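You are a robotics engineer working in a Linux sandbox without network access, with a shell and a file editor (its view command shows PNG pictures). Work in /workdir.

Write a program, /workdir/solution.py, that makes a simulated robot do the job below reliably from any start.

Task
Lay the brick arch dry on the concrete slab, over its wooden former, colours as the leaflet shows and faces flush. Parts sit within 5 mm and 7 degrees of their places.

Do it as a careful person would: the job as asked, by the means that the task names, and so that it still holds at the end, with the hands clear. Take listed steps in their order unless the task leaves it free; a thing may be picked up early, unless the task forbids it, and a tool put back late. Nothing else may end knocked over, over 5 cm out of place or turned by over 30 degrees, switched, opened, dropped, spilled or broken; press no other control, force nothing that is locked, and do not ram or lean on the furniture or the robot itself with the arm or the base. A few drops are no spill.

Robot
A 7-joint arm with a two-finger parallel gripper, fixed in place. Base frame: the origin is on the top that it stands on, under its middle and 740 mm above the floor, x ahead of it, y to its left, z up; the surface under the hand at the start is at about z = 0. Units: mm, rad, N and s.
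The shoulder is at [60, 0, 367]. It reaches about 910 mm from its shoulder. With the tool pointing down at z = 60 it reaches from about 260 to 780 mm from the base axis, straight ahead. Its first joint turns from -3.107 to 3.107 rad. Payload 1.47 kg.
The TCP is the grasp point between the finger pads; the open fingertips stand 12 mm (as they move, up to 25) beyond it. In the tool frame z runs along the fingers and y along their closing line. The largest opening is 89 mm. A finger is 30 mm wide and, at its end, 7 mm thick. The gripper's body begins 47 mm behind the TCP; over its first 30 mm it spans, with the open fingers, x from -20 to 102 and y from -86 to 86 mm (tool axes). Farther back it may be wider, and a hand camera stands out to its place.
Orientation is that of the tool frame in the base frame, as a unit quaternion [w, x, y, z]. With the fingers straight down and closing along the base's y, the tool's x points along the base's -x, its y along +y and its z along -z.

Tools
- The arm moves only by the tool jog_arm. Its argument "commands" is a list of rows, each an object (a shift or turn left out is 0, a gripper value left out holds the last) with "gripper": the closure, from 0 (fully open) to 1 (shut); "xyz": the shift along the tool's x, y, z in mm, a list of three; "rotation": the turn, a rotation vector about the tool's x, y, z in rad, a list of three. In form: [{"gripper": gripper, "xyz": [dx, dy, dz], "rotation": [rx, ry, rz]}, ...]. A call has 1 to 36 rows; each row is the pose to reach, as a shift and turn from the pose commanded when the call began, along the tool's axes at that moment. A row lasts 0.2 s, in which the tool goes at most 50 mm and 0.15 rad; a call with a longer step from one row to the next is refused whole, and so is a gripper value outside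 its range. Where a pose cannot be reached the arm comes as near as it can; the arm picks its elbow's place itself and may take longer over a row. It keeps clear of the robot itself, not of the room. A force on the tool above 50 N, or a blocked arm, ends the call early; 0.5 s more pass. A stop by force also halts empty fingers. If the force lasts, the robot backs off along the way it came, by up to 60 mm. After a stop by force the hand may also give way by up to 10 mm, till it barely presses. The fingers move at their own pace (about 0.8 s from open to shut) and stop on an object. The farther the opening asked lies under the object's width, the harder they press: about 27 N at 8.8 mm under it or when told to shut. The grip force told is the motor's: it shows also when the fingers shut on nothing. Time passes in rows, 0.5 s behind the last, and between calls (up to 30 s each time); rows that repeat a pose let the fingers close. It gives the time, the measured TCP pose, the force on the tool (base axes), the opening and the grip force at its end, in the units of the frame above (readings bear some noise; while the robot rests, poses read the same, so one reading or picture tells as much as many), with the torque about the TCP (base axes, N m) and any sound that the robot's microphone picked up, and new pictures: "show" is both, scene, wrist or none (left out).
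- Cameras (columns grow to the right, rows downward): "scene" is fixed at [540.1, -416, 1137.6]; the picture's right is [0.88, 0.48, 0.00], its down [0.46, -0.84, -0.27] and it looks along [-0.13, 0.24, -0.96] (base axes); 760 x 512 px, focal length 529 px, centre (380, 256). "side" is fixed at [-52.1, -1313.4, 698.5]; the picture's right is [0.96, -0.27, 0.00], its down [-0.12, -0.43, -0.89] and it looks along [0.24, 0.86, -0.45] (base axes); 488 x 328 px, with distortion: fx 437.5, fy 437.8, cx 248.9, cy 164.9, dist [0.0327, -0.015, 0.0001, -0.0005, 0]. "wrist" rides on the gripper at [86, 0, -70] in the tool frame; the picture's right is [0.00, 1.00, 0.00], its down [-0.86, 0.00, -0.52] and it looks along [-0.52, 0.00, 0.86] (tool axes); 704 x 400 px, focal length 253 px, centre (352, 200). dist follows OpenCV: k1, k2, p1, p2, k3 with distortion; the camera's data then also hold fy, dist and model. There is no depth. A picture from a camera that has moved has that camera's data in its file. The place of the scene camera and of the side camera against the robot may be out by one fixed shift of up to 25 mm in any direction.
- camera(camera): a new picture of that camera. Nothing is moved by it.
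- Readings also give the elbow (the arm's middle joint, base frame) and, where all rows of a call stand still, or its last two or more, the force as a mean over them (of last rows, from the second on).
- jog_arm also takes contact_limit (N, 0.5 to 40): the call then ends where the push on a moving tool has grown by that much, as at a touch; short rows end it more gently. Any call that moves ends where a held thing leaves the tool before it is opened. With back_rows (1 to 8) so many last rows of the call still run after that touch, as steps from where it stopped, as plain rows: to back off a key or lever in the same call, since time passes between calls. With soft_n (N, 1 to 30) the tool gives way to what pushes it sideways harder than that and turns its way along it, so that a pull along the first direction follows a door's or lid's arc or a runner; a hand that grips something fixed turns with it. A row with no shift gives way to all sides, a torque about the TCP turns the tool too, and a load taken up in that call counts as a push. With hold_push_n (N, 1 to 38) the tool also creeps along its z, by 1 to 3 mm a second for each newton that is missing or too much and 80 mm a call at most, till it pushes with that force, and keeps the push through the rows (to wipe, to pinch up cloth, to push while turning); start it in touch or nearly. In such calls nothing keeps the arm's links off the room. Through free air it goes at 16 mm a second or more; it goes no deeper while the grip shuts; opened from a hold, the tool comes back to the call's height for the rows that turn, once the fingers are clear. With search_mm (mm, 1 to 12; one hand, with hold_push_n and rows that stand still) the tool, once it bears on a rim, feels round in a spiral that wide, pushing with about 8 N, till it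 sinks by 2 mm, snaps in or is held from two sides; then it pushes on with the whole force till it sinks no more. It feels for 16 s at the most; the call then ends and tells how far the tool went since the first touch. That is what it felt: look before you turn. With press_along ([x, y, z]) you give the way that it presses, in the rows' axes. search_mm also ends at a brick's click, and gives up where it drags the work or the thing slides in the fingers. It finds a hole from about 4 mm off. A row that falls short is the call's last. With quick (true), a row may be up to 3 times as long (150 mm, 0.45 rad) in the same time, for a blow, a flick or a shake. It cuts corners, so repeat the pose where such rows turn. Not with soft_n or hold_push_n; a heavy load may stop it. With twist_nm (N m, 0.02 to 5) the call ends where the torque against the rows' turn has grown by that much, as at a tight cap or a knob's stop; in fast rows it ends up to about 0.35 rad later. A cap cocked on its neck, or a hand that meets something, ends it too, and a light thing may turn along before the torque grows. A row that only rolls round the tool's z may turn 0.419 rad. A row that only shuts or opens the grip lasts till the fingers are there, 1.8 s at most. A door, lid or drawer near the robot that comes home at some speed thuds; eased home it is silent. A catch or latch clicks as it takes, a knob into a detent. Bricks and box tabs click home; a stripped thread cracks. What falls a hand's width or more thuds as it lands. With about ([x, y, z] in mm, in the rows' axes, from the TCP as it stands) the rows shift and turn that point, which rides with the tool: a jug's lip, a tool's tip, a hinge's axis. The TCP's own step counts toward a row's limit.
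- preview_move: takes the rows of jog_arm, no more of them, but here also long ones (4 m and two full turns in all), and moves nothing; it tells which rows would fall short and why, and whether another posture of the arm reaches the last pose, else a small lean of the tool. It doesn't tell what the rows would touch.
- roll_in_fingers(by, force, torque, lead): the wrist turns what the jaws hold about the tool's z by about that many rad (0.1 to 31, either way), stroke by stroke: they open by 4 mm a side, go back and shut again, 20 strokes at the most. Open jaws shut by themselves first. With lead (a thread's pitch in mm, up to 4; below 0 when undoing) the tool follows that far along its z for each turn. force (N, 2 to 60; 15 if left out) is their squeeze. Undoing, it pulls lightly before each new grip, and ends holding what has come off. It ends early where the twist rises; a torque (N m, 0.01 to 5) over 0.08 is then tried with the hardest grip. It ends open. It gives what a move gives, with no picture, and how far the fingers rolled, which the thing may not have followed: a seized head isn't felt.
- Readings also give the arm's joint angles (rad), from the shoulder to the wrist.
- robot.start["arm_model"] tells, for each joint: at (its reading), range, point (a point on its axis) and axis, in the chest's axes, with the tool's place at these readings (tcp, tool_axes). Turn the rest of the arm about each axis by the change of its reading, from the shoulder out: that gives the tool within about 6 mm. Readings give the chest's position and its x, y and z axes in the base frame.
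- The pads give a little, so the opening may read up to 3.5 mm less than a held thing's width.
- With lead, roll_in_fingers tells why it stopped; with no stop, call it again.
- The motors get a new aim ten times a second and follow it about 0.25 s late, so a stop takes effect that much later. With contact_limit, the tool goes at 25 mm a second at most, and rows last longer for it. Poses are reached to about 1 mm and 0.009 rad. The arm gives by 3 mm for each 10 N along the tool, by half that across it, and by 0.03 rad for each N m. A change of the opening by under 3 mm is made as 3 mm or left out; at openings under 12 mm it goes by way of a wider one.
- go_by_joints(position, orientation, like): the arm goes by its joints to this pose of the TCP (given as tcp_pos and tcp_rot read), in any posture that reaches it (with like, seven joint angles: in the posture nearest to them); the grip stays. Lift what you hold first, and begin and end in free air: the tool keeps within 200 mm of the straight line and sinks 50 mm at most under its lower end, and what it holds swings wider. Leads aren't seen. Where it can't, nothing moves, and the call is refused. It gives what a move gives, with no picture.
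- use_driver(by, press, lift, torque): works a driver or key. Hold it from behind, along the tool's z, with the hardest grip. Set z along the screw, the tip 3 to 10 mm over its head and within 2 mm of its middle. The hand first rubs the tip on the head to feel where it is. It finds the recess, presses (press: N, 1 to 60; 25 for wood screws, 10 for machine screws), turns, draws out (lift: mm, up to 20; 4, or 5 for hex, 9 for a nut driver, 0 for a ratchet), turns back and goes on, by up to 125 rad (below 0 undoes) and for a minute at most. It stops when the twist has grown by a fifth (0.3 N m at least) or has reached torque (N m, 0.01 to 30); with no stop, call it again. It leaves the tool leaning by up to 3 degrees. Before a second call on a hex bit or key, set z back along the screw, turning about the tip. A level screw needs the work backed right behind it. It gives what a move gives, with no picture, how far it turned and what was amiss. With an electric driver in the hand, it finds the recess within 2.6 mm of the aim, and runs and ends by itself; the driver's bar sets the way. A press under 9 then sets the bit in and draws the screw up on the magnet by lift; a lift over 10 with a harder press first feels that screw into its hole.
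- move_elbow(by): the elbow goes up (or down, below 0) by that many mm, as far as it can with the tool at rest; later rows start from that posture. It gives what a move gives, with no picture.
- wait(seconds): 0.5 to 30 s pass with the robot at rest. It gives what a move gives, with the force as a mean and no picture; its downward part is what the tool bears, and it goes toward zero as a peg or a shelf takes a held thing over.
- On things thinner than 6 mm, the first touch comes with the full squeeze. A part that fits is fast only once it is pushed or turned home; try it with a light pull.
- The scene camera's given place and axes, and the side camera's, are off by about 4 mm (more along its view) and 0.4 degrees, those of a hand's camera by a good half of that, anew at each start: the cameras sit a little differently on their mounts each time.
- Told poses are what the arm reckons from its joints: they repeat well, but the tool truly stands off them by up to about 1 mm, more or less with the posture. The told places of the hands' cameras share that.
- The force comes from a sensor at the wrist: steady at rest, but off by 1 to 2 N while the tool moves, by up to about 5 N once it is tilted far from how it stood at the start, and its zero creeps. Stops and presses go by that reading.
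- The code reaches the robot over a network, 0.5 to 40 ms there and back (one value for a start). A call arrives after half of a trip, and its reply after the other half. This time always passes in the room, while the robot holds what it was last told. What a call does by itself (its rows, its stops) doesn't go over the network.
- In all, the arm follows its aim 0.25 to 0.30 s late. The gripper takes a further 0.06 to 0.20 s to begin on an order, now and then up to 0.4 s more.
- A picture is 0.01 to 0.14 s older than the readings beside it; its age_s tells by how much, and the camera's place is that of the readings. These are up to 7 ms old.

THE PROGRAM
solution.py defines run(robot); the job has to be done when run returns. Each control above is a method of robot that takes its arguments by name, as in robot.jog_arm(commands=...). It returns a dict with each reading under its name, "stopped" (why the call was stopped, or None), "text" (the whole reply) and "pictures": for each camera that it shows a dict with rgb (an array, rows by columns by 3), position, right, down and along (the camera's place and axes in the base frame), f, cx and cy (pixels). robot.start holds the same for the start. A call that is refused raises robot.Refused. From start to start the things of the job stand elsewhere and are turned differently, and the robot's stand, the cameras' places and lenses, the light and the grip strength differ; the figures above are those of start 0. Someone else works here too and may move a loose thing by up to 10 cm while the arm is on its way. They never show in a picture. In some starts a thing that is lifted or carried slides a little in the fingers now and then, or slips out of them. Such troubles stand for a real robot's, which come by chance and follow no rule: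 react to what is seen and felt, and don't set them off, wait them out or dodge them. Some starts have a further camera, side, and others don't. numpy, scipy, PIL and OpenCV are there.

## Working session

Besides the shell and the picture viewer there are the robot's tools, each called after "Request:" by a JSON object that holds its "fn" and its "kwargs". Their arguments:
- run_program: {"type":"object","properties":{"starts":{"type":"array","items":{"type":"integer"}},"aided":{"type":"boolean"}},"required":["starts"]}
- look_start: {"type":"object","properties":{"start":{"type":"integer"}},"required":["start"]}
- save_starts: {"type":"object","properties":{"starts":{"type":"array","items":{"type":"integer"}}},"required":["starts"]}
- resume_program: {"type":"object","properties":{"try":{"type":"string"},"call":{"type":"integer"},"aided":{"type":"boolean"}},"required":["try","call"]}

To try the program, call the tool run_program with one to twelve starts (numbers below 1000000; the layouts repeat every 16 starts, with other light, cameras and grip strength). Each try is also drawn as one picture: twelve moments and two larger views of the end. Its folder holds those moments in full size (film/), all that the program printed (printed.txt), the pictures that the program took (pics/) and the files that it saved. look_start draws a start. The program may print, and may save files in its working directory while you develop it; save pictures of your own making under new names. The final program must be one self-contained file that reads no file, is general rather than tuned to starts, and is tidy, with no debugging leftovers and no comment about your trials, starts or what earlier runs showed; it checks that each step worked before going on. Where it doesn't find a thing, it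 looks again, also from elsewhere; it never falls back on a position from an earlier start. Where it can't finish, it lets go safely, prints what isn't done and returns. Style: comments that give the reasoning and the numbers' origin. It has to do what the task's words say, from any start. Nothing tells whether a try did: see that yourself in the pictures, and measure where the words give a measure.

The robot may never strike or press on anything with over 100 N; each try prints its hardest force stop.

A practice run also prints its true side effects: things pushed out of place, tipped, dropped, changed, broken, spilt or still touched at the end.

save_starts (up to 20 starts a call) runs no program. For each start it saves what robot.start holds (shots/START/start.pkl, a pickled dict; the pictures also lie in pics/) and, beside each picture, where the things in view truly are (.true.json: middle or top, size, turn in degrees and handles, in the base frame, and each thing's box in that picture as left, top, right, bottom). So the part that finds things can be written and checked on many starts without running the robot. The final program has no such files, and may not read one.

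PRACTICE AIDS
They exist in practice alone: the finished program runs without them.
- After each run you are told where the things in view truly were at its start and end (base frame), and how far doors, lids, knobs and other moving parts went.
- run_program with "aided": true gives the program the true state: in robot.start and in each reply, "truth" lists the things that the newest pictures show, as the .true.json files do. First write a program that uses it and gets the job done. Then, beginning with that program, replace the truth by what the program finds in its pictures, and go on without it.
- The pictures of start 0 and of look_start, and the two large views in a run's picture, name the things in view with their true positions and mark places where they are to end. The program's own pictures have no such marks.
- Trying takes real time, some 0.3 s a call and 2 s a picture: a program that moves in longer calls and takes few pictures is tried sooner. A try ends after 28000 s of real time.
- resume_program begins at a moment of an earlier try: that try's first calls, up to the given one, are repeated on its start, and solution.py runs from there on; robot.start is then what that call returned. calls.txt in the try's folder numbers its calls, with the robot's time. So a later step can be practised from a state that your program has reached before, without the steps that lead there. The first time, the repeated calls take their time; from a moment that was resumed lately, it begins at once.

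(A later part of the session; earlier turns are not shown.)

```bash
cd /workdir; cat src/p6_site.py
```

```text
# ---------------------------------------------------------------------------------------------
# Knowing where everything is
# ---------------------------------------------------------------------------------------------

class Trouble(Exception):
    """The job cannot go on."""


class Site:
    """What is known of the table and of all on it, kept up to date from the wrist camera."""

    def __init__(self, arm):
        self.arm = arm
        self.balance = self.table = self.wall = self.slab = None
        self.correction = np.eye(4)
        self.fixtures = [STAND, COLUMN]
        self.parts = []
        self.seats = arch_seats(np.eye(4))
        self.held = None        # its pose is in the tool frame
        self.arch_in_doubt = False
        self.queried = []       # parts of the arch that have looked wrong since it last grew

    @property
    def in_hand(self):
        return self.held.at(self.arm.tool @ self.held.T)

    @property
    def visible(self):
        return self.fixtures + self.parts + ([self.in_hand] if self.held else [])

    @property
    def obstacles(self):
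        return [self.wall] + self.fixtures + self.parts

    def floor(self, points):
        """The height of the table or the slab under the points."""
        if self.slab is None:
            return np.zeros(len(points))
        local = place(inverse(self.slab.T), points)
        return self.slab.T[2, 3] * (abs(local[:, :2]) < SLAB.corners.max(0)[:2]).all(1)

    def on_slab(self, thing):
        return self.floor(thing.centre[None])[0] > 0

    def settled(self, thing):
        """The thing set flat on the table; None if it leans or lies on something else."""
        flat = thing.settled()
        distance, angle = thing.error_to(flat.T)
        return flat if distance < 3 and angle < 0.07 else None

    def missing(self):
        """One seat for each part that is known neither on the table nor in the hand."""
        seats = list(self.seats)
        for part in self.parts + [self.held] * bool(self.held):
            taken = next((seat for seat in seats if seat.suits(part)), None)
            seats = [seat for seat in seats if seat is not taken]
        return seats

    def lacks(self, part):
        return any(seat.suits(part) for seat in self.missing())

    def filling(self, seat):
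        """The part that sits well in this seat, if any."""
        return next((part for part in self.parts
                     if seat.suits(part) and (part.error_to(seat.T) < GOOD_FIT).all()), None)

    # Getting about

    def go_over(self, goal, onward=()):
        """Move the hand to above the goal; False unless it can go on there and to the poses after.

        The arm picks its posture as it rises, so the swing is planned anew after each rise.
        """
        arm, cramped = self.arm, False
        if abs(arm.wanted - arm.opening) > 3 and not self.held:
            arm.grip(arm.wanted)
        for _ in range(12):
            way = route(arm.aim, arm.joints, goal, arm.opening, self.held, self.obstacles,
                        self.table)
            if way and way[0] is arm.aim:
                return (all(arm.swing(joints) for joints in way[1])
                        and (not onward or arm.can_follow([goal, *onward])))
            if cramped and not way or way and not arm.line(way[0], 40):
                break
            if not way:
                cramped = True
                self.withdraw()
        log('  NO ROUTE', goal[:3, 3])  #DEV
        return False

    def go_to(self, goal, onward=()):
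        return self.go_over(goal, onward) and self.arm.line(goal, 40)

    def withdraw(self):
        """Get the hand out of a tight place, gently and by the roomiest way."""
        arm, obstacles = self.arm, Obstacles(self.obstacles)
        back = -arm.aim[:3, 2]
        ways = [unit(Z + share * back) for share in (0, 0.5, 1, 3, 100)]

        def room(way):
            tools = [shifted(arm.aim, way * distance) for distance in (8, 20, 35, 60)]
            gaps = [obstacles.hand_gap(T, arm.opening) for T in tools]
            if self.held:
                gaps += [obstacles.gap(place(T @ self.held.T, self.held.kind.skin)) for T in tools]
            return np.minimum(gaps, 10).sum() + 5 * way[2]

        arm.line(shifted(arm.aim, 60 * max(ways, key=room)), contact_limit=20)

    # Taking pictures

    def views_of(self, pictures):
        return [View(p, self.balance, self.correction, p["opening"]) for p in pictures]

    def look(self):
        return self.views_of([self.arm.picture()])[0]

    def pictures_from(self, poses):
        """Pictures from those of the poses that are in reach and well clear of everything."""
        obstacles = Obstacles(self.obstacles)
        return [self.arm.picture() for T in poses
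                if min(obstacles.hand_gap(T, FULL_OPENING), obstacles.arm_gap(T)) > 25
                and self.go_to(T)]

    def tour(self, offset=0.0):
        """Pictures of the whole table: a near ring looking inward, a far ring looking down."""
        poses = []
        for radius, lean in ((270, 0.15), (610, 0.5)):
            ring = [aimed_at(place(pose(SHOULDER * [1, 1, 0], Z * b), X * radius), 480, b, lean)
                    for b in np.arange(120, -121, -5) * DEG + offset]
            ring = [T for T in ring if self.wall.distance(T[:3, 3]) > 150
                    and inside_table(self.table, T[:3, 3]) > -30]
            poses = poses[::-1] + thinned(ring, len(ring) // 6 + 2)
        return self.pictures_from(poses)

    def round_about(self, point, height, slants=None):
        """Pictures of one spot with the TCP that high, at these headings and leans of the hand.

        If none are given: from both sides and from beyond it, as seen from the robot.
        """
        bearing = np.arctan2(point[1], point[0] - SHOULDER[0])
        slants = slants or [(bearing + heading, lean) for heading, lean in (
            (1.5, 0.05), (1.5, 0.8), (0, 0.05), (0, 0.7), (-1.5, 0.8), (-1.5, 0.05))]
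        trials = [[aimed_at(point, d, *slant) for d in range(200, 900, 10)] for slant in slants]
        return self.pictures_from([next(T for T in poses if T[2, 3] > height) for poses in trials])

    # Finding things

    def find_table(self, pictures, views_of):
        hues_seen = [hue for hue in (table_hue(picture["rgb"]) for picture in pictures) if hue]
        if not hues_seen:
            raise Trouble("the table is not to be seen")
        self.balance = np.median(hues_seen, 0)
        views = views_of(pictures)
        self.table = table_outline(views)
        self.wall = wall_behind(self.table)
        return views

    def survey(self):
        """Find the leaflet and the slab, fit the camera's mount to the slab, find the parts."""
        self.find_table([self.arm.robot.start["pictures"]["scene"]],
                        lambda pictures: [View(pictures[0], self.balance)])
        # Until all is known the hand stays well above the leaflet's top, the highest thing here.
        up, upright = raised(self.arm.aim, 370)
        if self.arm.line(up) and upright is not None:
            self.arm.swing(upright)
        pictures = []
        for offset in (0, 12 * DEG, -12 * DEG):
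            pictures += self.tour(offset)
            views = self.find_table(pictures, self.views_of)
            leaflet = search(views, self.fixtures, self.table, [LEAFLET], GREY, self.floor,
                             [GREY, BEIGE, RED])
            slab = search(views, self.fixtures + leaflet, self.table, [SLAB], GREY, self.floor)
            if slab and leaflet:
                break
        else:
            raise Trouble("the slab and the leaflet were not both found")
        slab, leaflet = slab[0], leaflet[0]
        self.fixtures += [leaflet, slab]
        views += self.views_of(self.round_about(slab.centre, 310))
        slab.T = fit_lengthwise(slab, X, views, [leaflet]).T
        self.correction = calibrate(views, [slab], self.fixtures, self.correction)
        self.slab, self.seats = slab, arch_seats(slab.T)
        leaflet.T = fit_lengthwise(leaflet, Y, views, [slab]).T
        log('slab', slab.T[:3, 3], turn_of(slab.T), 'mount', self.correction[:3, 3], turn_of(self.correction) * 1000, len(views), 'leaflet', leaflet.centre, edge_match(leaflet, views, [slab]))  #DEV
        self.find_parts(views)

    def find_parts(self, views, near=None):
        """Search pictures for the missing parts; near a given spot also for ones that lean.

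        The former, which is the first sort, is too large to be made out in one close picture.
        """
        def wanted():
            return [seat.kind for seat in self.missing()
                    if seat.colour == colour and seat.kind in family]

        def add(kinds):
            self.parts += search(views, self.visible, self.table,
                                 [kind for kind in family if kind in kinds], colour, self.floor,
                                 most=len(kinds))

        for colour, family in SORTS[len(views) == 1:]:
            if wanted():
                add(wanted())
            for kind in family:     # one too many of a kind was taken for the wrong one
                alike, seats = ([t for t in things if t.kind is kind and t.colour == colour]
                                for things in (self.parts, self.seats))
                if wanted() and len(alike) > len(seats):
                    self.parts.remove(min(alike, key=lambda p: edge_match(p, views, self.visible)))
                    add(wanted()[:1])
            for kind in wanted() if near is not None else []:
                self.parts += search_anyhow(views, self.visible, self.table, [kind], colour, near)
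        log('found', len(self.parts), 'missing', *map(str, self.missing()))  #DEV

    def refit(self, part, views, guesses=()):
        """The part as the pictures show it near its known pose, and how well that matches."""
        flat = self.settled(part)
        others = [thing for thing in (*self.visible, *guesses) if thing is not part]
        restraint = UNTURNED if part.kind is FORMER and len(views) == 1 else 1

        def fit_from(T):
            spread, axes = ((NEAR_FLAT, None) if flat else
                            (NEARBY * restraint, T @ pose(part.kind.centre)))
            fitted = fit_edges(part.at(T), views, others, spread, axes, reaches=(5, 3, 2, 1.5, 1))
            return fitted, merit(fitted, views, others)

        start = (flat or part).T
        fitted, match = fit_from(start)
        if match < 0.75:        # it may have been knocked farther than one fit reaches
            nudges = itertools.product((-8, 0, 8), (-8, 0, 8), (-0.2, 0, 0.2))
            centred = shifted(start, -part.centre)
            trials = [fit_from(pose(part.centre + (x, y, 0), Z * turn) @ centred)
                      for x, y, turn in nudges]
            best = max(trials, key=lambda trial: trial[1])
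            fitted, match = best if best[1] > match + 0.1 else (fitted, match)
        log('  refit', str(part), fitted.centre, 'moved', fitted.centre - part.centre, fitted.error_to(part.T)[1] / DEG, 'match', match, bool(flat))  #DEV
        return fitted, match

    def remeasure(self, part, view):
        """Take a part's pose from a close picture; if it does not show there, forget it."""
        seen, match = self.refit(part, [view])
        part.T = seen.T
        if match < 0.6:
            self.parts.remove(part)
            self.arch_in_doubt |= self.on_slab(part)
            if not self.on_slab(part):
                self.find_parts([view])
        self.update(view)

    def review(self, views):
        """Forget the loose parts where the pictures show bare table; doubt the arch likewise."""
        for part in list(self.parts):
            share = colour_shares(part, views, self.visible)
            wrong = share @ wrongness([part.colour])
            if self.on_slab(part) and wrong > 0.5 and part not in self.queried:
                log('  doubt', str(part), part.centre, share)  #DEV
                self.queried.append(part)
                self.arch_in_doubt = True
            elif not self.on_slab(part) and share[TABLE] > 0.15:
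                log('  gone', str(part), part.centre, share)  #DEV
                self.parts.remove(part)

    def update(self, view):
        """Take in what one picture shows to have moved."""
        count = len(self.parts)
        self.review([view])
        if len(self.parts) < count:
            self.find_parts([view])

    def inspect_arch(self):
        """Measure all that stands on the slab anew, from its far face, its ends and above."""
        face = self.slab.T[:3, 1] * np.sign(self.slab.T[:3, 1] @ (self.slab.centre - SHOULDER))
        facing = np.arctan2(face[1], face[0])
        slants = [(facing + heading, lean) for heading, lean in (
            (1.3, 0.0), (0.6, -0.3), (0, 0.6), (0, -0.3), (-0.6, -0.3), (-1.3, 0.0))]
        views = self.views_of(self.round_about(place(self.slab.T, Z * 110), 330, slants))
        self.check_arch(views)

    def check_arch(self, views):
        """Bring what is known of the parts on the slab in line with these pictures.

        A part that is there but not known makes those behind it look wrong. So the missing ones
        are sought first, and none is given up before all have been judged.
        """
        for view in views:
            view.camera = inverse(self.drift(view)) @ view.camera
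        self.find_at_arch(views)
        verdicts = [(part, self.judged(part, views)) for part in self.parts if self.on_slab(part)]
        count = len(self.parts)
        for part, seen in verdicts:
            if seen:
                part.T = seen.T
            else:
                self.parts.remove(part)
        self.review(views)
        if len(self.parts) < count:
            self.find_at_arch(views)
        log('  ARCH', [[round(v, 1) for v in min((p.error_to(s.T) / [1, DEG] for p in self.parts if s.suits(p)), key=sum, default=[99])] for s in self.seats])  #DEV
        self.arch_in_doubt = False

    def judged(self, part, views):
        """A part on the slab as the pictures show it; None if they show that it is not there.

        Of a brick in the arch only one face shows, which fixes it poorly. So it is first fitted
        as if it could only slide on its bed. From this far, shifts under 2 mm may be mere noise.
        """
        others = [thing for thing in self.visible if thing is not part]
        if colour_shares(part, views, others).sum() < 0.7:      # it is hidden
            return part
        spread = ON_BED if part.kind in (STRAIGHT, FORMER) else ON_FLANK
        slid = fit_edges(part, views, others, spread, part.T @ pose(part.kind.centre),
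                         reaches=(5, 3, 2, 1.5, 1))
        match = merit(slid, views, others)
        if match < 0.75:
            seen, free_match = self.refit(part, views)
            if free_match > max(match + 0.15, 0.72):
                return seen
        if match > 0.6:
            return slid if (slid.error_to(part.T) > (2, 2 * DEG)).any() else part
        return None

    def find_at_arch(self, views):
        """Search for the missing parts, first in the empty seats, where one may hide another."""
        guesses = [Thing(seat.kind, seat.colour, seat.T) for seat in self.seats
                   if self.lacks(seat) and not overlaps(seat, self.parts)]
        guesses = [guess for guess in guesses
                   if colour_shares(guess, views, self.visible)[guess.colour] > 0.4]
        for guess in guesses:
            seen, match = self.refit(guess, views, guesses)
            if match > 0.72 and self.lacks(seen) and not overlaps(seen, self.parts):
                self.parts.append(seen)
        if self.missing():
            self.find_parts(views, self.slab.centre)

    def recover(self, near, offset):
        """Look for the missing parts round a spot, and failing that all over the table."""
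        near = near * [1, 1, 0]
        for take in (lambda: self.round_about(near, 310), lambda: self.tour(offset)):
            if self.missing():
                views = self.views_of(take())
                self.review(views)
                self.find_parts(views, near)

    # Measuring at close range

    def drift(self, view):
        """The small shift by which this picture shows the slab and the former off their poses.

        It takes out the arm's own error near the seat. Without a plain sight of both it is nil.
        """
        former = self.filling(self.seats[0])
        guide = Thing(SLAB_WITH_FORMER, GREY, self.slab.T)
        others = [thing for thing in self.visible if thing not in (former, self.slab)]
        fitted = fit_edges(guide, [view], others, DRIFT, reaches=(2.5, 1.5, 1, 1))
        log('  drift', place(inverse(guide.T), fitted.T[:3, 3]), turn_of(inverse(guide.T) @ fitted.T) * 1000, edge_match(fitted, [view], others))  #DEV
        plain = former and edge_match(fitted, [view], others) > 0.8
        return fitted.T @ inverse(guide.T) if plain else np.eye(4)

    def fit_held(self, view):
        """The held part's pose in the tool frame as a picture shows it, and how well it matches."""
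        expected, pads = self.held.at(view.tool @ self.held.T), view.tool @ pose(Z * 6)

        def slipped(slips):
            return np.array([pads @ pose([x, 0, z], Y * turn * DEG) @ inverse(pads) @ expected.T
                             for x, z, turn in slips])

        def fit_from(T, reach, spread=IN_FINGERS):
            part = fit_edges(expected.at(T), [view], self.parts, spread, pads,
                             reaches=(reach, 3, 2, 1.5, 1))
            return merit(part, [view], self.parts), inverse(view.tool) @ part.T

        # Of the former little but the round crown shows, so it takes more to prove that it turned.
        restraint, margin = (UNTURNED, 0.12) if expected.kind is FORMER else (1, 0.03)
        first, trials = fit_from(expected.T, 6, IN_FINGERS * restraint), []
        if first[0] < 0.92:     # the two edges of a face seen nearly edge-on are easily mixed up
            trials += [fit_from(T, 3) for T in slipped(3 * np.vstack([np.eye(3), -np.eye(3)]))]
        if max(match for match, _ in [first, *trials]) < 0.8:       # it has slid or turned far
            poses = slipped(itertools.product(range(-24, 25, 4), range(-12, 45, 4),
                                              range(-48, 49, 6)))
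            scores = Evidence([view], [expected.colour], []).score(expected.kind, poses, 12)
            trials += [fit_from(poses[k], 6) for k in np.argsort(-scores)[:40:2]]
        best = max(trials, key=lambda trial: trial[0], default=first)
        match, T = best if best[0] > first[0] + margin else first
        return self.held.at(T), match

    def measure_held(self, view):
        """Measure, in free air, how the part sits in the fingers; False if that does not show."""
        held, match = self.fit_held(view)
        log('  held', held.centre - self.held.centre, turn_of(held.T @ inverse(self.held.T)) / DEG, 'match', match)  #DEV
        if match > 0.5:
            self.held = held
        return match > 0.5

    def has_slid(self, view):
        """Whether another pose in the fingers now fits the picture clearly better, or none does.

        Near the seat the neighbours' edges may mislead a fit, so small changes are not taken up.
        """
        before = merit(self.held.at(view.tool @ self.held.T), [view], self.parts)
        held, match = self.fit_held(view)
        log('  slid?', held.error_to(self.held.T) / [1, DEG], 'match', match, before)  #DEV
        if (held.error_to(self.held.T) > [1.5, 2 * DEG]).any() and match > max(before + 0.12, 0.5):
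            self.held = held
            return True
        return max(before, match) < 0.4
```

```bash
cd /workdir; cat src/p7_work.py
```

```text
# ---------------------------------------------------------------------------------------------
# Building
# ---------------------------------------------------------------------------------------------

class Mason:
    """Brings the parts to their seats one by one, and puts right what goes wrong on the way."""

    def __init__(self, arm, site):
        self.arm, self.site = arm, site
        self.barred = []        # poses of the tool at which a grasp has just failed
        self.shunned = []       # places on the table where the held part could not be set down
        self.width = 0.0        # of what is held

    def laid(self):
        """For each seat, the part that sits well in it and on well laid ones; else None."""
        parts = []
        for k, seat in enumerate(self.site.seats):
            below = parts[-2:] if seat.kind is KEYSTONE else parts[max(k - 2, 0):][:1]
            parts.append(self.site.filling(seat) if all(below) else None)
        return parts

    def build(self):
        site = self.site
        searches, lost, checked = 0, 0, False
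        for _ in range(110):
            if _time.time() > T0 + 2600: raise Trouble('DEV time limit')  #DEV
            laid = self.laid()
            seat = None if all(laid) else site.seats[laid.index(None)]
            lacking = seat and not any(seat.suits(p) and p not in laid for p in site.parts)
            if site.held:
                self.unload()
            elif site.arch_in_doubt or not (seat or checked):
                self.arm.set_opening(FULL_OPENING)
                site.inspect_arch()
                checked = True
            elif not seat:
                return
            elif len(site.missing()) > lost or lacking:
                searches = searches + 1 if len(site.missing()) <= lost else 0
                if searches > 2:
                    raise Trouble(f"a {seat} is nowhere to be seen")
                self.arm.set_opening(FULL_OPENING)
                site.recover(self.arm.tool[:3, 3], searches * 10 * DEG)
                lost = len(site.missing())
            else:
                checked, lost = False, len(site.missing())
                self.work_toward(seat, laid)
        raise Trouble("too many attempts have failed")

    def work_toward(self, seat, laid):
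        """Make one move. When no other is left, the grasps that have failed get another chance."""
        try:
            part, (_, grasp, goal) = self.choose(seat, laid)
        except Trouble:
            if not self.barred:
                raise
            return self.barred.clear()
        log('MOVE', sum(map(bool, self.laid())), str(part), part.centre, '->', goal.centre, 'cost', _, 'w', grasp.width, 'lean', round(np.arccos(-.99999 * (part.T @ grasp.T)[2, 2]) / DEG), round(np.arccos(-.99999 * (goal.T @ grasp.T)[2, 2]) / DEG), 'real', _time.time() % 10000)  #DEV
        dump(self.site, f'state{self.arm.time:.0f}.pkl')  #DEV
        if self.has_way(part, grasp, goal) and self.pick(part, grasp) and self.put(goal):
            self.barred.clear()

    def choose(self, seat, laid):
        """The next part to move, with its grasp and where it goes."""
        site = self.site
        things = site.obstacles
        spare = [part for part in site.parts if part not in laid]
        empty = [s for s, part in zip(site.seats, laid) if not part]
        astray = [part for part in spare
                  if min(s.distance(place(part.T, part.kind.skin)).min() for s in empty) < 4]

        def first(parts, plan):
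            return next(((part, move) for part in parts if (move := plan(part))), None)

        def places(part, shunned=()):
            return resting_places(part, [*things, *shunned], site.table, part.kind.stances)

        def aside(part, shunned=()):
            here = part.at(part.T)      # a new place has to be clear of the old one
            return any_move(part, places(part, [here, *shunned]), things, self.barred)

        def turn(part):
            return move_to_turn(part, seat, things, site.table, self.barred)

        def make_room(parts, seats, limit=np.inf):
            blockers, hands = self.in_the_way(parts, seats, spare, limit)
            return first(blockers, lambda part: aside(part, hands))

        # What lies where the arch is to be goes first, from the top down.
        if astray:
            choice = first(sorted(astray, key=lambda part: -part.centre[2]), aside)
            for part in astray:
                choice = choice or make_room([part], places(part))
            if not choice:
                raise Trouble(f"a {astray[0]} lies in the way and cannot be taken")
            return choice
        # So does what the finished arch would shut in.
        finished = [site.wall, *site.fixtures, *site.seats]
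        cornered = [part for part in spare
                    if site.slab.distance(part.centre) < 160 and not can_take(part, finished)]
        choice = first(cornered, lambda part: best_move(
            part, [seat] * seat.suits(part), things, self.barred, EASY) or aside(part))
        if choice:
            return choice

        suited = [part for part in spare if seat.suits(part)]
        best, cost = None, np.inf
        for part in suited:
            move = best_move(part, [seat], things, self.barred, cost)
            best, cost = ((part, move), move[0]) if move else (best, cost)
        if cost < EASY:
            return best
        choice = make_room(suited, [seat], EASY) or first(
            suited, lambda part: move_to_regrip(part, seat, things, site.table, self.barred))
        if choice and choice[1][0] + 0.3 < cost:
            return choice
        choice = best or make_room(suited, [seat])
        for part in suited:
            choice = (choice or make_room([part], places(part)) or first([part], turn)
                      or first([part], aside))
        if not choice:
            raise Trouble(f"there is no way to bring a {seat}")
        return choice

    def in_the_way(self, parts, seats, spare, limit):
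        """The loose parts that keep one of these parts from being taken to one of the seats.

        With them come the shapes of the hand that need the room.
        """
        fixed = [thing for thing in self.site.obstacles if thing not in spare]
        for part in parts:
            move = best_move(part, seats, fixed, self.barred, limit)
            if move:
                _, grasp, end = move

                def hinders(other):
                    it = Obstacles([other], table=False)
                    return min(*pick_gap(part, grasp, way_off(part), it, it),
                               *put_gap(end, inverse(grasp.T), grasp.width, it)) < 5

                return ([other for other in spare if other is not part and hinders(other)],
                        [hand_at(T, grasp.opening) for T in (grasp.on(part), end.T @ grasp.T)])
        return [], []

    def has_way(self, part, grasp, seat):
        """Whether there is a way to carry the part from where it is to its seat."""
        lifted, offer = shifted(grasp.on(part), way_off(part)[-1]), offered(seat) @ grasp.T
        rest = [thing for thing in self.site.obstacles if thing is not part]
        load = part.at(inverse(grasp.T))
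        if route(lifted, None, offer, grasp.width, load, rest, self.site.table):
            return True
        log('  no way')  #DEV
        self.barred.append(grasp.on(part))
        return False

    def pick(self, part, grasp):
        """Look at the part from just above, grip it and lift it; False if it is not held."""
        arm, site = self.arm, self.site
        arm.set_opening(grasp.opening)
        tool = grasp.on(part)
        self.barred.append(tool)        # till the move has succeeded
        if not site.go_to(tool @ pose(-Z * HOVER), [tool, shifted(tool, way_off(part)[-1])]):
            return self.back_away()
        site.remeasure(part, site.look())
        rest = [thing for thing in site.obstacles if thing is not part]
        gaps = pick_gap(part, grasp, way_off(part), Obstacles(rest), Obstacles([*rest, part]))
        if part not in site.parts or least(gaps, 1.5) < 0:
            return False
        tool = grasp.on(part)
        if not (arm.line(tool @ pose(-Z * (HOVER - 15))) and arm.line(tool, contact_limit=8)):
            return self.back_away()
        arm.grip(grasp.width - 14)      # 9 mm under the width gives the full squeeze
        if grasp.skew: log('  SKEW', grasp.skew / DEG, grasp.width, arm.opening)  #DEV
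        if not -5 < arm.opening - grasp.width < 3 + SKEW_WIDENING * abs(grasp.skew):
            arm.grip(grasp.opening)
            return self.back_away()
        self.barred.pop()
        site.parts.remove(part)
        site.arch_in_doubt |= site.on_slab(part)    # what lay under it may have shifted too
        site.held = part.at(inverse(arm.tool) @ grasp.squared(part, arm.opening))
        self.width, self.shunned = arm.opening, []
        for shift in way_off(part):
            if not arm.line(shifted(tool, shift), 15):
                break
        return self.still_holding()

    def back_away(self):
        """Something was not where it was thought to be: get clear and look again."""
        log('  MISHAP', self.arm.stopped)  #DEV
        self.site.arch_in_doubt |= self.site.floor(self.arm.tool[None, :3, 3])[0] > 0
        self.site.withdraw()
        self.site.update(self.site.look())
        return False

    def still_holding(self):
        """When the part has slipped out, the fingers close to the opening that was asked for."""
        site = self.site
        if "left" in (self.arm.stopped or "") or "held" in (self.arm.stopped or ""):
            self.arm.follow([self.arm.aim])
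        if site.held and self.arm.opening < self.arm.wanted + 5:
            log('  DROPPED', site.in_hand.centre)  #DEV
            site.arch_in_doubt |= site.slab.distance(site.in_hand.centre * [1, 1, 0]) < 120
            site.held = None
            site.withdraw()
        return site.held is not None

    def put(self, seat):
        """Set the held part down in a seat and let go; False if that did not come about."""
        arm, site = self.arm, self.site
        in_arch = site.on_slab(seat)
        for _ in range(5):
            offer, end = (T @ inverse(site.held.T) for T in (offered(seat), seat.T))
            arrived = site.go_over(offer, [end, end @ pose(-Z * HOVER)])
            if not (self.still_holding() and arrived):
                return False
            view = site.look()
            known = site.measure_held(view)
            site.update(view)
            free = Obstacles(site.parts).gap(place(seat.T, seat.kind.skin)) > -3.5
            room = least(put_gap(seat, site.held.T, self.width, Obstacles(site.obstacles)), 1)
            if not (free and room > 0) or in_arch and (site.arch_in_doubt or not known):
                log('  cannot put', known, free, room)  #DEV
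                return False
            if np.greater(apart(end, seat.T @ inverse(site.held.T)), (10, 8 * DEG)).any():
                continue        # it has slid so far that the way down is another
            outcome = self.lower(seat) if in_arch else self.set_down(seat)
            log('  outcome', outcome)  #DEV
            if outcome == "seated":
                self.let_go(in_arch)
                return True
            if outcome == "dropped":
                return False
            site.arch_in_doubt |= in_arch and outcome == "blocked"
            arm.line(shifted(arm.aim, OFFER * seat.way_out), 10, contact_limit=15)
            if not self.still_holding() or outcome == "blocked":
                return False
        return False

    def lower(self, seat):
        """Bring the held part into its seat, by sight and then by feel; says how that ended."""
        arm, site = self.arm, self.site
        drift = np.eye(4)

        def tool_at(gap):
            return shifted(drift @ seat.T, gap * seat.way_out) @ inverse(site.held.T)

        for gap in (OFFER, 6):
            arrived = arm.line(tool_at(gap), contact_limit=6)
            if not self.still_holding():
                return "dropped"
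            if not arrived:
                break
            view, free_force = site.look(), arm.force
            if site.has_slid(view):
                return "slid"
            drift = site.drift(view)
        if not arrived and gap == OFFER:
            return "blocked"
        # The last of the way at 5 mm/s, for the arm stops a quarter of a second late. A part that
        # touches early is riding on a neighbour, and is eased the way that it is pushed. On the
        # flat rims of its sockets the former feels no such push, so it is tried to either side.
        for aside in (3, -6, 9, -12, 0):
            if apart(arm.tool, tool_at(0))[0] > 3.5:
                arm.line(tool_at(2.5), 2, contact_limit=4)
            if not arm.stopped or apart(arm.tool, tool_at(0))[0] < 3.5:
                arm.line(tool_at(0), 1, contact_limit=4)
            if not self.still_holding():
                return "dropped"
            log('  at', place(inverse(site.slab.T), site.in_hand.centre) - place(inverse(site.slab.T), seat.centre), site.in_hand.error_to(seat.T)[1] / DEG, 'F', arm.force - free_force)  #DEV
            short = apart(arm.tool, tool_at(0))[0]
            if short < 2.8:
                return "seated"
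            push = np.cross(seat.way_out, np.cross(arm.force - free_force, seat.way_out))
            ease = 0.7 * unit(push) * (np.linalg.norm(push) > 0.5)
            if seat.kind is FORMER and short > 15:
                ease = ease + aside * seat.T[:3, 0]
            drift = shifted(drift, ease)
            freed = shifted(arm.aim, 3 * seat.way_out)
            arm.follow([freed, shifted(freed, ease)])
            if site.has_slid(site.look()):
                return "slid"
        return "blocked"

    def set_down(self, seat):
        """Lower the held part by feel till it rests on the table; says how that ended.

        However it may sit in the fingers, it touches less than 45 mm before it should.
        """
        arm, site = self.arm, self.site
        end = seat.T @ inverse(site.held.T)
        spare = min(Obstacles(site.obstacles).hand_gap(end, self.width) - 1, 25)
        if all(arm.line(shifted(end, gap * Z), contact_limit=6) for gap in (OFFER, 8)):
            arm.line(shifted(end, -spare * Z), 2, contact_limit=4)
        touched, short = arm.stopped, arm.tool[2, 3] - end[2, 3]
        if not self.still_holding():
            return "dropped"
        log('  set down', short, arm.force, bool(touched))  #DEV
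        return "seated" if short < (45 if touched else 3) else "blocked"

    def let_go(self, on_arch):
        """Open, back away and see how the part has come to rest."""
        arm, site = self.arm, self.site
        part, site.held = site.in_hand, None
        site.parts.append(part)
        arm.grip(self.width + 14)
        arm.line(arm.aim @ pose(-Z * HOVER), 20)
        view = site.look()
        site.remeasure(part, view)
        if on_arch:
            part.T = inverse(site.drift(view)) @ part.T
            site.arch_in_doubt |= part not in self.laid()
            site.queried.clear()
        log('  LAID', [(k, place(inverse(site.slab.T), part.centre) - place(inverse(site.slab.T), s.centre), round(part.error_to(s.T)[1] / DEG, 1)) for k, s in enumerate(site.seats) if part.error_to(s.T)[0] < 15])  #DEV

    def unload(self):
        """Set a part that could not be laid down on a free spot of the table."""
        site = self.site
        if Obstacles(site.obstacles).gap(place(site.in_hand.T, site.held.kind.skin)) < 30:
            site.withdraw()
        if not self.still_holding():
            return
        site.measure_held(site.look())
        others, held = Obstacles(site.obstacles), site.held
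        places = [Seat(s.kind, s.colour, s.T @ S, Z) for S in held.kind.symmetries
                  for s in resting_places(site.in_hand, site.obstacles + self.shunned, site.table,
                                          held.kind.stances)]
        for seat in sorted(places, key=lambda seat: (seat.T @ inverse(held.T))[2, 2]):
            if least(put_gap(seat, held.T, self.width, others)) > 0:
                self.shunned.append(seat)
                self.put(seat)
                return
        raise Trouble(f"there is no place to set the {held} down")

    def give_up(self):
        """Leave nothing in the fingers and the hand clear of the work."""
        arm, site = self.arm, self.site
        with contextlib.suppress(Trouble):
            for _ in range(3):
                if site.held:
                    self.unload()
        if site.held:       # straight down till it rests on something
            arm.line(shifted(arm.aim, -Z * arm.aim[2, 3]), contact_limit=5)
            arm.grip(self.width + 14)
            site.held = None
        if site.wall and Obstacles(site.obstacles).hand_gap(arm.aim, arm.opening) < 40:
            site.withdraw()


def run(robot):
    arm = Arm(robot)
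    site = Site(arm)
    mason = Mason(arm, site)
    log('start', _time.time() % 10000)  #DEV
    try:
        site.survey()
        dump(site, 'world.pkl')  #DEV
        mason.build()
        print("The arch is laid.")
    except (Trouble, robot.Refused) as why:
        dump(site, 'last.pkl')  #DEV
        print(f"Stopped: {why}.")
        with contextlib.suppress(robot.Refused):
            mason.give_up()
        left = [str(seat) for seat, part in zip(site.seats, mason.laid()) if not part]
        print("Not laid:", ", ".join(left) or "nothing, but the last check was not made")
    log('end', _time.time() % 10000, _time.process_time())  #DEV
```

```bash
cd /workdir; grep -n "MOVE\|outcome\|LAID\|doubt\|DROP\|ARCH" runs/019_start613/log.txt | cut -c1-200 | tail -62
```

```text
390:MOVE 12 beige wedge brick [802.78 173.19  36.25] -> [590.   233.    36.09] cost 1.88 w 52.86 lean 20 20 real 9622.09
406:  outcome seated
410:  LAID []
411:MOVE 12 beige wedge brick [589.5  233.75  35.91] -> [ 309.39 -121.57  204.23] cost 0.59 w 50.0 lean 20 20 real 9645.32
431:  outcome seated
436:  LAID [(12, array([-1.66, -0.31, -1.08]), 0.5)]
437:MOVE 13 red wedge brick [682.   107.7   36.19] -> [393.64 -37.19 225.33] cost 0.41 w 50.0 lean 10 10 real 9672.47
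460:  outcome seated
465:  LAID [(13, array([ 0.58,  0.03, -1.05]), 1.0)]
466:MOVE 14 red wedge brick [762.95 321.41  36.19] -> [590.   233.    36.09] cost 1.65 w 52.86 lean 20 20 real 9704.8
483:  outcome seated
487:  LAID []
488:MOVE 14 red wedge brick [589.97 234.7   35.82] -> [335.12 -95.81 225.28] cost 0.37 w 50.0 lean 10 10 real 9729.2
508:  outcome seated
512:  doubt red wedge brick [394.03 -36.76 224.27] [0.   0.05 0.91 0.  ]
514:  LAID [(14, array([-0.17,  0.11,  0.94]), 1.8)]
535:  ARCH [[0.3, 0.4], [0.7, 0.6], [1.1, 0.3], [0.6, 1.0], [0.9, 0.9], [1.3, 0.7], [1.5, 1.0], [2.8, 0.7], [1.7, 0.8], [1.8, 1.0], [2.4, 0.4], [0.9, 0.8], [2.0, 0.5], [83.0, 38.2], [1.0, 1.8], [294.8
536:MOVE 14 red wedge brick [250.88  53.15  29.94] -> [590.   233.    20.93] cost 4.59 w 50.0 lean 40 60 real 9778.89
557:  outcome seated
561:  LAID []
562:MOVE 14 red wedge brick [590.52 233.7   20.8 ] -> [393.64 -37.19 225.33] cost 1.25 w 50.0 lean 20 40 real 9812.04
588:  outcome seated
593:  LAID [(13, array([ 1.6,  1.2, -2.5]), 0.5)]
594:MOVE 15 grey keystone [566.72  18.93  46.54] -> [364.39 -66.52 243.17] cost 0.2 w 50.0 lean 0 0 real 9842.07
609:  outcome blocked
621:  outcome seated
625:  LAID []
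645:  ARCH [[0.3, 0.4], [0.7, 0.6], [1.1, 0.3], [0.6, 1.0], [0.9, 0.9], [1.3, 0.7], [1.5, 1.0], [2.8, 0.7], [1.7, 0.8], [1.8, 1.0], [1.0, 0.5], [0.9, 0.8], [2.0, 0.5], [2.2, 0.8], [1.0, 1.8], [429.2, 
646:MOVE 15 grey keystone [ 165.61 -392.01   46.36] -> [364.39 -66.52 243.17] cost 0.29 w 50.0 lean 0 0 real 9896.57
660:  outcome blocked
672:  outcome seated
676:  LAID []
694:  ARCH [[0.3, 0.4], [0.7, 0.6], [1.1, 0.3], [0.6, 1.0], [0.9, 0.9], [1.3, 0.7], [1.5, 1.0], [2.8, 0.7], [1.7, 0.8], [1.8, 1.0], [1.0, 0.5], [0.9, 0.8], [2.0, 0.5], [2.2, 0.8], [1.0, 1.8], [429.7, 
695:MOVE 15 grey keystone [ 163.62 -391.39   46.29] -> [364.39 -66.52 243.17] cost 0.29 w 50.0 lean 0 0 real 9950.01
709:  outcome blocked
721:  outcome seated
725:  LAID []
745:  ARCH [[0.3, 0.4], [0.7, 0.6], [1.1, 0.3], [0.6, 1.0], [0.9, 0.9], [1.3, 0.7], [1.5, 1.0], [2.8, 0.7], [1.7, 0.8], [1.8, 1.0], [1.0, 0.5], [0.9, 0.8], [2.0, 0.5], [2.2, 0.8], [1.0, 1.8], [428.8, 
746:MOVE 15 grey keystone [ 165.36 -391.42   46.35] -> [364.39 -66.52 243.17] cost 0.29 w 50.0 lean 0 0 real 1.44
760:  outcome blocked
772:  outcome seated
776:  LAID []
796:  ARCH [[0.3, 0.4], [0.7, 0.6], [1.1, 0.3], [0.6, 1.0], [0.9, 0.9], [1.3, 0.7], [1.5, 1.0], [2.8, 0.7], [1.7, 0.8], [1.8, 1.0], [1.0, 0.5], [0.9, 0.8], [2.0, 0.5], [2.2, 0.8], [1.0, 1.8], [428.7, 
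797:MOVE 15 grey keystone [ 165.63 -391.41   46.37] -> [364.39 -66.52 243.17] cost 0.29 w 50.0 lean 0 0 real 54.61
811:  outcome blocked
823:  outcome seated
827:  LAID []
845:  ARCH [[0.3, 0.4], [0.7, 0.6], [1.1, 0.3], [0.6, 1.0], [0.9, 0.9], [1.3, 0.7], [1.5, 1.0], [2.8, 0.7], [1.7, 0.8], [1.8, 1.0], [1.0, 0.5], [0.9, 0.8], [2.0, 0.5], [2.2, 0.8], [1.0, 1.8], [429.2, 
846:MOVE 15 grey keystone [ 163.42 -390.62   46.18] -> [364.39 -66.52 243.17] cost 0.29 w 50.0 lean 0 0 real 107.43
860:  outcome blocked
872:  outcome seated
876:  LAID []
894:  ARCH [[0.3, 0.4], [0.7, 0.6], [1.1, 0.3], [0.6, 1.0], [0.9, 0.9], [1.3, 0.7], [1.5, 1.0], [2.8, 0.7], [1.7, 0.8], [1.8, 1.0], [1.0, 0.5], [0.9, 0.8], [2.0, 0.5], [2.2, 0.8], [1.0, 1.8], [429.6, 
895:MOVE 15 grey keystone [ 163.78 -391.4    46.27] -> [364.39 -66.52 243.17] cost 0.29 w 50.0 lean 0 0 real 157.3
909:  outcome blocked
921:  outcome seated
925:  LAID []
944:  ARCH [[0.3, 0.4], [0.7, 0.6], [1.1, 0.3], [0.6, 1.0], [0.9, 0.9], [3.1, 1.9], [1.5, 1.0], [2.8, 0.7], [1.7, 0.8], [1.8, 1.0], [1.0, 0.5], [2.3, 1.0], [2.0, 0.5], [2.2, 0.8], [1.0, 1.8], [428.9, 
945:MOVE 15 grey keystone [ 164.04 -390.68   46.28] -> [364.39 -66.52 243.17] cost 0.29 w 50.0 lean 0 0 real 208.01
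968:  outcome seated
973:  LAID [(15, array([-0.83,  0.04, -0.95]), 0.9)]
991:  ARCH [[0.3, 0.4], [0.7, 0.6], [1.1, 0.3], [0.6, 1.0], [0.9, 0.9], [3.1, 1.9], [1.5, 1.0], [2.8, 0.7], [1.7, 0.8], [1.8, 1.0], [1.0, 0.5], [2.3, 1.0], [2.0, 0.5], [2.2, 0.8], [1.0, 1.8], [1.3, 0.
```

```bash
cd /workdir; cat dev/pics.py; cat dev/ed.py; ls runs/019_start613 | head -70 | tr '\n' ' '
```

```text
# pics.py run cols scale t0-t1 ...: montage of the wrist pictures taken in these spans of robot time -> v/a.png
import sys,glob,cv2,numpy as np,os
def listing(run):
    ts=[float(l.split()[1]) for l in open(run+'/calls.txt') if l.split()[-1]=='camera']
    fs=sorted(glob.glob(run+'/pics/*_wrist.png'),key=lambda f:int(os.path.basename(f).split('_')[0]))[1:]
    return list(zip(ts,fs))
if __name__=='__main__':
    run='/workdir/runs/'+sys.argv[1]; cols=int(sys.argv[2]); sc=float(sys.argv[3]); ims=[]
    for t,f in listing(run):
        if any(float(a.split('-')[0])<=t<=float(a.split('-')[1]) for a in sys.argv[4:]):
            im=cv2.resize(cv2.imread(f),None,fx=sc,fy=sc,interpolation=cv2.INTER_AREA if sc<1 else cv2.INTER_CUBIC)
            cv2.putText(im,f'{t} {os.path.basename(f)[:-10]}',(4,14),0,.5,(0,255,255)); ims.append(im)
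    ims+=[ims[0]*0]*(-len(ims)%cols)
    cv2.imwrite('/workdir/v/a.png',np.vstack([np.hstack(ims[k:k+cols]) for k in range(0,len(ims),cols)]))

def sub(path, pairs):
    path='/workdir/src/'+path
    s=open(path).read()
    for a,b in pairs:
        assert s.count(a)==1,(path,a,s.count(a))
        s=s.replace(a,b)
    open(path,'w').write(s)
def between(path,a,b,new):
    path='/workdir/src/'+path
    s=open(path).read(); i=s.index(a); j=s.index(b,i) if b else len(s)
    open(path,'w').write(s[:i]+new+s[j:])
calls.txt film film.png log.txt pics printed.txt solution.py state1029.pkl state1097.pkl state1164.pkl state1230.pkl state133.pkl state167.pkl state202.pkl state236.pkl state267.pkl state298.pkl state332.pkl state364.pkl state395.pkl state426.pkl state458.pkl state489.pkl state522.pkl state556.pkl state589.pkl state61.pkl state626.pkl state677.pkl state719.pkl state756.pkl state824.pkl state892.pkl state961.pkl world.pkl 
```

```bash
cd /workdir; sed -n '488,514p;562,612p;945,975p' runs/019_start613/log.txt | cut -c1-260
```

```text
MOVE 14 red wedge brick [589.97 234.7   35.82] -> [335.12 -95.81 225.28] cost 0.37 w 50.0 lean 10 10 real 9729.2
    jog swing 628.9 [605.3 241.1 127. ] err [ 0.04 -0.34  0.11] 1.68 jerr 0.01 w 66.4 
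  refit red wedge brick [589.93 235.08  35.73] moved [-0.04  0.39 -0.09] 0.21 match 0.96 True
    jog 630.0 2 [602.5 240.5 111.3] err [-0.32 -0.24 -0.71] 4.65 F [ 0.4  0.1 -0.4] w 69.6 elb 0 
    jog 633.4 5 [592.5 237.   47.9] err [ 0.08  0.82 -0.11] 5.02 F [ 0.2  0.3 -0.3] w 69.6 elb 1 
    jog 634.5 1 [592.9 236.4  48.2] err [ 0.44 -0.19  0.25] 2.51 F [-0.1 -1.1  1. ] w 49.9 elb 1 
    jog 636.5 7 [592.6 236.7  98. ] err [ 0.18  0.52 -0.01] 2.46 F [ 0.3  0.4 -3.1] w 49.9 elb 2 
    jog 638.0 4 [592.  236.6 150.3] err [-0.51  0.16  0.3 ] 3.05 F [ 0.2  0.2 -2.8] w 49.9 elb 2 
    jog swing 639.7 [573.1  29.4 174.6] err [-0.63 -0.09 -0.41] 4.25 jerr 0.02 w 49.9 
    jog swing 641.3 [ 459.7 -120.   339. ] err [-0.6   0.22  0.24] 3.19 jerr 0.01 w 49.9 
  held [-1.03 -0.63  0.26] [0.07 0.51 0.21] match 0.97
    jog 647.8 9 [346.7 -85.6 263.4] err [ 0.21 -0.27 -0.77] 4.42 F [ 0.2  0.4 -2.5] w 49.9 elb 2 
  slid? [0.06 0.16] match 0.97 0.97
  drift [-0.    0.26 -0.02] [-0.11 -0.    0.15] 0.85
    jog 649.6 3 [337.3 -94.5 243.9] err [-0.16 -0.56  0.25] 6.47 F [-0.1  0.5 -2.7] w 49.9 elb 7 
  slid? [0.06 0.08] match 0.97 0.97
  drift [-0.01  0.24 -0.1 ] [-0.12  0.    0.2 ] 0.91
    jog 651.1 4 [336.3 -95.1 241. ] err [0.11 0.15 0.43] 2.83 F [ 0.1  0.1 -2.8] w 49.9 elb 7 
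    jog 652.9 6 [336.1 -96.2 239.2] err [ 0.83 -0.03  0.77] 3.28 F [-0.2 -0.4 -1. ] w 49.9 elb 7 
  at [ 0.58 -0.34  0.66] 0.18 F [-0.1 -0.9  1.7]
  outcome seated
    jog 654.0 1 [335.8 -96.1 237.9] err [ 0.11  0.08 -0.92] 1.64 F [ 0.2  0.2 -0.1] w 64.4 elb 7 
    jog 656.2 8 [ 327.1 -105.6  317.1] err [ 0.37 -0.06 -0.19] 0.82 F [ 0.2  0.1 -0.2] w 64.4 elb 11 
  refit red wedge brick [334.85 -95.78 226.21] moved [-0.92 -0.14  0.27] 1.96 match 0.86 False
  doubt red wedge brick [394.03 -36.76 224.27] [0.   0.05 0.91 0.  ]
  drift [-0.    0.14 -0.01] [0.06 0.01 0.33] 0.91
  LAID [(14, array([-0.17,  0.11,  0.94]), 1.8)]
MOVE 14 red wedge brick [590.52 233.7   20.8 ] -> [393.64 -37.19 225.33] cost 1.25 w 50.0 lean 20 40 real 9812.04
    jog 720.7 1 [517.7 200.7  73.6] err [ 0.18 -0.33 -0.26] 1.31 F [ 0.3  0.6 -0.1] w 68.4 elb 5 
    jog 722.8 7 [518.  201.4 225.2] err [0.39 0.54 0.2 ] 1.09 F [ 0.1  0.4 -0.1] w 68.4 elb 3 
    jog swing 724.6 [637.  257.3 136.3] err [-0.29 -0.39  0.44] 2.53 jerr 0.01 w 68.4 
    jog swing 726.3 [674.2 273.2 113.4] err [ 0.07 -0.47  0.1 ] 3.59 jerr 0.01 w 68.4 
    jog swing 728.1 [631.2 251.  158.8] err [ 0.11 -0.03 -0.31] 4.28 jerr 0.01 w 68.4 
    jog 729.4 3 [630.5 250.5 109.2] err [-0.56 -0.51  0.08] 3.39 F [0.1 0.4 0.2] w 68.4 elb 1 
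  refit red wedge brick [590.43 232.88  20.66] moved [-0.09 -0.82 -0.13] 0.62 match 0.95 True
    jog 730.5 2 [626.8 248.4  95.3] err [ 0.59 -0.2   0.47] 5.63 F [0.3 0.3 0.1] w 68.4 elb 1 
    jog 733.8 5 [605.3 239.3  33.5] err [-0.53 -0.35 -0.26] 2.74 F [ 0.   0.2 -0.1] w 68.4 elb 1 
    jog 735.0 1 [605.4 239.2  33.6] err [-0.17 -0.28 -0.03] 1.37 F [ 0.  -0.8  1.2] w 49.9 elb 0 
    jog 737.0 7 [605.7 240.   84.2] err [-0.13  0.35  0.44] 10.55 F [ 0.3 -0.1 -2.5] w 49.9 elb 1 
    jog 738.5 4 [605.9 240.1 149.4] err [ 0.13  0.27 -0.6 ] 5.27 F [ 0.4  0.  -2.7] w 49.9 elb 1 
    jog swing 740.2 [600.6 141.1 149.6] err [ 0.13  0.28 -0.39] 4.55 jerr 0.01 w 49.9 
    jog swing 741.7 [556.   34.7 224.8] err [ 0.14  0.06 -0.19] 3.7 jerr 0.0 w 49.9 
    jog swing 743.0 [468.9 -64.9 296.3] err [-0.68 -0.08 -0.17] 7.95 jerr 0.02 w 49.9 
  held [-1.2  -0.24 -0.68] [-0.08 -1.37  0.03] match 0.95
    jog 747.6 6 [382.3 -50.7 271.3] err [ 0.9  -0.49 -0.38] 5.41 F [ 0.3  0.3 -2.8] w 49.9 elb 9 
  slid? [0.62 1.03] match 0.96 0.95
  drift [0.04 0.32 0.02] [-0.    0.01  0.72] 0.78
    jog 749.4 3 [390.5 -41.3 251.1] err [ 0.28  0.06 -0.09] 5.82 F [ 0.   0.4 -2.7] w 49.9 elb 6 
  slid? [0.5  1.02] match 0.96 0.94
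  drift [ 0.01  0.31 -0.15] [ 0.03 -0.01 -0.22] 0.83
    jog 750.9 4 [390.9 -40.3 248.1] err [-0.4  -0.45  0.04] 5.62 F [ 0.3  0.5 -2.9] w 49.9 elb 7 
    jog 752.7 6 [391.5 -39.3 246.4] err [-0.72 -0.37  0.48] 6.52 F [-1.3 -1.5 -0.7] w 49.9 elb 6 
  at [-0.79  0.51  0.33] 0.39 F [-1.3 -1.9  2. ]
  outcome seated
    jog 753.9 1 [392.  -39.2 245.7] err [ 0.14 -0.09 -0.46] 3.26 F [ 0.2  0.2 -0.2] w 64.4 elb 5 
    jog 756.1 8 [355.  -76.3 306.1] err [0.63 0.22 0.22] 1.63 F [ 0.3  0.3 -0.3] w 64.4 elb 26 
  refit red wedge brick [393.79 -35.   222.88] moved [ 1.07  2.39 -2.78] 0.67 match 0.91 False
  drift [0.05 0.25 0.04] [-0.05 -0.   -0.42] 0.9
  LAID [(13, array([ 1.6,  1.2, -2.5]), 0.5)]
MOVE 15 grey keystone [566.72  18.93  46.54] -> [364.39 -66.52 243.17] cost 0.2 w 50.0 lean 0 0 real 9842.07
    jog 757.6 1 [355.  -76.2 306. ] err [0.32 0.21 0.01] 1.9 F [ 0.3  0.3 -0.4] w 68.4 elb 26 
    jog 759.5 6 [ 471.4 -106.3  305.3] err [ 0.38  0.07 -0.69] 2.27 F [ 0.1  0.2 -0.1] w 68.4 elb 5 
    jog swing 761.7 [513.1 -62.9 218.2] err [ 0.2   0.22 -0.48] 5.02 jerr 0.13 w 68.4 
    jog swing 763.8 [566.7  18.7 137. ] err [-0.13 -0.24 -0.52] 3.82 jerr 0.02 w 68.4 
  refit grey keystone [566.15  19.17  46.47] moved [-0.57  0.24 -0.07] 0.26 match 0.87 True
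    jog 764.9 2 [566.6  19.  122.5] err [ 0.45 -0.19  0.08] 6.72 F [0.2 0.3 0. ] w 68.4 elb 2 
    jog 768.2 5 [565.8  19.   57.9] err [-0.35 -0.17  0.48] 5.47 F [0.6 0.1 0.1] w 68.4 elb 1 
    jog 769.4 1 [565.7  18.5  57.9] err [-0.27 -0.59  0.24] 1.73 F [-0.8 -1.3  0.9] w 49.9 elb 2 
    jog 771.4 7 [566.5  19.8 106.9] err [ 0.35  0.63 -0.52] 3.06 F [ 0.4  0.1 -3.6] w 49.9 elb 2 
    jog 772.6 3 [566.3  19.7 157.1] err [-0.02  0.21 -0.06] 1.53 F [ 0.4  0.4 -3.5] w 49.9 elb 2 
    jog swing 774.3 [510.7 -39.3 249.9] err [-0.63 -0.32 -0.13] 3.72 jerr 0.05 w 49.9 
    jog swing 776.0 [422.5 -79.  359.8] err [-0.1  -0.35  0.18] 6.17 jerr 0.0 w 49.9 
  held [-0.86  0.21  0.71] [-0.1  -0.2  -0.18] match 0.95
    jog 779.2 7 [389.6 -72.2 319.8] err [26.18 -5.58 34.49] 5.85 F [ 0.   0.  -3.5] w 49.9 elb 1 stopped in row 4: the force on the tool changed by as much as was asked; the commanded pose now lies on the row's line, as far along as the tool got
  outcome blocked
    jog 781.4 6 [391.  -72.7 349.4] err [ 1.4 -0.5 -0.4] 5.66 F [ 0.4  0.3 -3.7] w 49.9 elb 1 
    jog 784.5 5 [390.8 -72.7 409.5] err [ 0.5  -0.25 -0.1 ] 4.47 F [ 0.3  0.1 -3.6] w 49.9 elb 1 
  held [0.02 0.02 0.  ] [ 0.03 -0.04 -0.08] match 0.93
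MOVE 15 grey keystone [ 164.04 -390.68   46.28] -> [364.39 -66.52 243.17] cost 0.29 w 50.0 lean 0 0 real 208.01
    jog 1233.0 1 [ 325.6 -136.3  334.1] err [ 0.34 -0.28 -0.44] 1.34 F [0.4 0.5 0.1] w 68.7 elb 2 
    jog 1234.8 6 [ 432.  -190.8  334.7] err [-0.2   0.13  0.38] 0.67 F [0.5 0.3 0.1] w 68.7 elb 1 
    jog swing 1238.5 [ 163.  -391.1  136.9] err [-1.11 -0.28 -0.36] 4.99 jerr 0.09 w 68.7 
    jog 1239.4 2 [ 164.7 -390.6  137.2] err [ 0.62  0.1  -0.03] 5.4 F [ 0.3 -0.1  0.4] w 68.7 elb 5 
  refit grey keystone [ 163.22 -389.08   46.37] moved [-0.82  1.6   0.1 ] 0.28 match 0.87 True
    jog 1240.5 2 [ 163.3 -389.   122. ] err [ 0.08  0.08 -0.33] 6.65 F [0.5 0.1 0.3] w 68.7 elb 6 
    jog 1243.8 5 [ 163.3 -389.1   57.8] err [ 0.08 -0.02  0.47] 2.89 F [ 0.2  0.3 -0.1] w 68.7 elb 3 
    jog 1245.0 1 [ 163.2 -389.5   58. ] err [-0.06 -0.41  0.43] 2.47 F [-0.3 -0.2  1.8] w 49.9 elb 3 
    jog 1247.0 7 [ 162.9 -388.5  107.1] err [-0.32  0.58 -0.23] 2.89 F [ 0.2  0.3 -3.4] w 49.9 elb 3 
    jog 1248.2 3 [ 163.3 -389.3  157.6] err [ 0.24 -0.51  0.38] 1.45 F [ 0.3  0.3 -3.1] w 49.9 elb 1 
    jog swing 1250.7 [ 352.2 -278.2  174.5] err [ 0.2   0.01 -0.53] 4.01 jerr 0.12 w 49.9 
    jog swing 1253.0 [422.6 -79.  360.4] err [-0.1   0.22  0.59] 2.75 jerr 0.02 w 49.9 
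  held [-0.89 -0.16  0.72] [-0.12 -0.25 -0.05] match 0.95
    jog 1257.8 7 [362.8 -66.7 284.9] err [-0.47  0.16 -0.62] 2.66 F [ 0.3  0.3 -3.5] w 49.9 elb 3 
  slid? [0.95 0.93] match 0.94 0.91
  drift [0.   0.09 0.01] [ 0.    0.   -0.06] 0.43
    jog 1259.6 3 [362.8 -66.5 261.4] err [-0.47  0.36 -0.12] 2.66 F [ 0.3  0.3 -3.2] w 49.9 elb 3 
  slid? [1.05 1.12] match 0.95 0.93
  drift [0. 0. 0.] [0. 0. 0.] 0.0
    jog 1261.0 4 [363.3 -67.8 257.6] err [ 0.03 -0.94 -0.42] 2.66 F [ 0.2  0.5 -3.6] w 49.9 elb 3 
    jog 1262.6 5 [363.4 -67.  255.7] err [ 0.13 -0.14  0.18] 2.66 F [ 0.1  0.3 -3.2] w 49.9 elb 4 
  at [ 0.03 -0.19  0.19] 0.15 F [-0.2  0.   0. ]
  outcome seated
    jog 1263.8 1 [363.5 -66.9 255.8] err [0.17 0.03 0.19] 7.35 F [0.2 0.3 0. ] w 64.7 elb 4 
    jog 1266.0 8 [363.6 -66.7 336.1] err [-0.13 -0.2   0.4 ] 3.68 F [ 0.   0.2 -0.2] w 64.7 elb 6 
  refit grey keystone [363.69 -66.99 242.26] moved [-0.85 -0.36 -1.09] 1.05 match 0.95 False
  drift [0.   0.12 0.04] [-0.    0.01  0.05] 0.84
  LAID [(15, array([-0.83,  0.04, -0.95]), 0.9)]
    jog 1267.3 1 [363.5 -66.7 335.9] err [-0.16 -0.1  -0.  ] 1.84 F [0.3 0.5 0.1] w 88.7 elb 6 
    jog 1268.7 4 [423.  -79.7 335.5] err [ 0.81 -0.18 -0.4 ] 0.92 F [-0.1  0.6  0.1] w 88.7 elb 5 
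```

```bash
cd /workdir/dev; python3 pics.py 019_start613 3 .7 640-658 745-780
```

```text
(no output)
```

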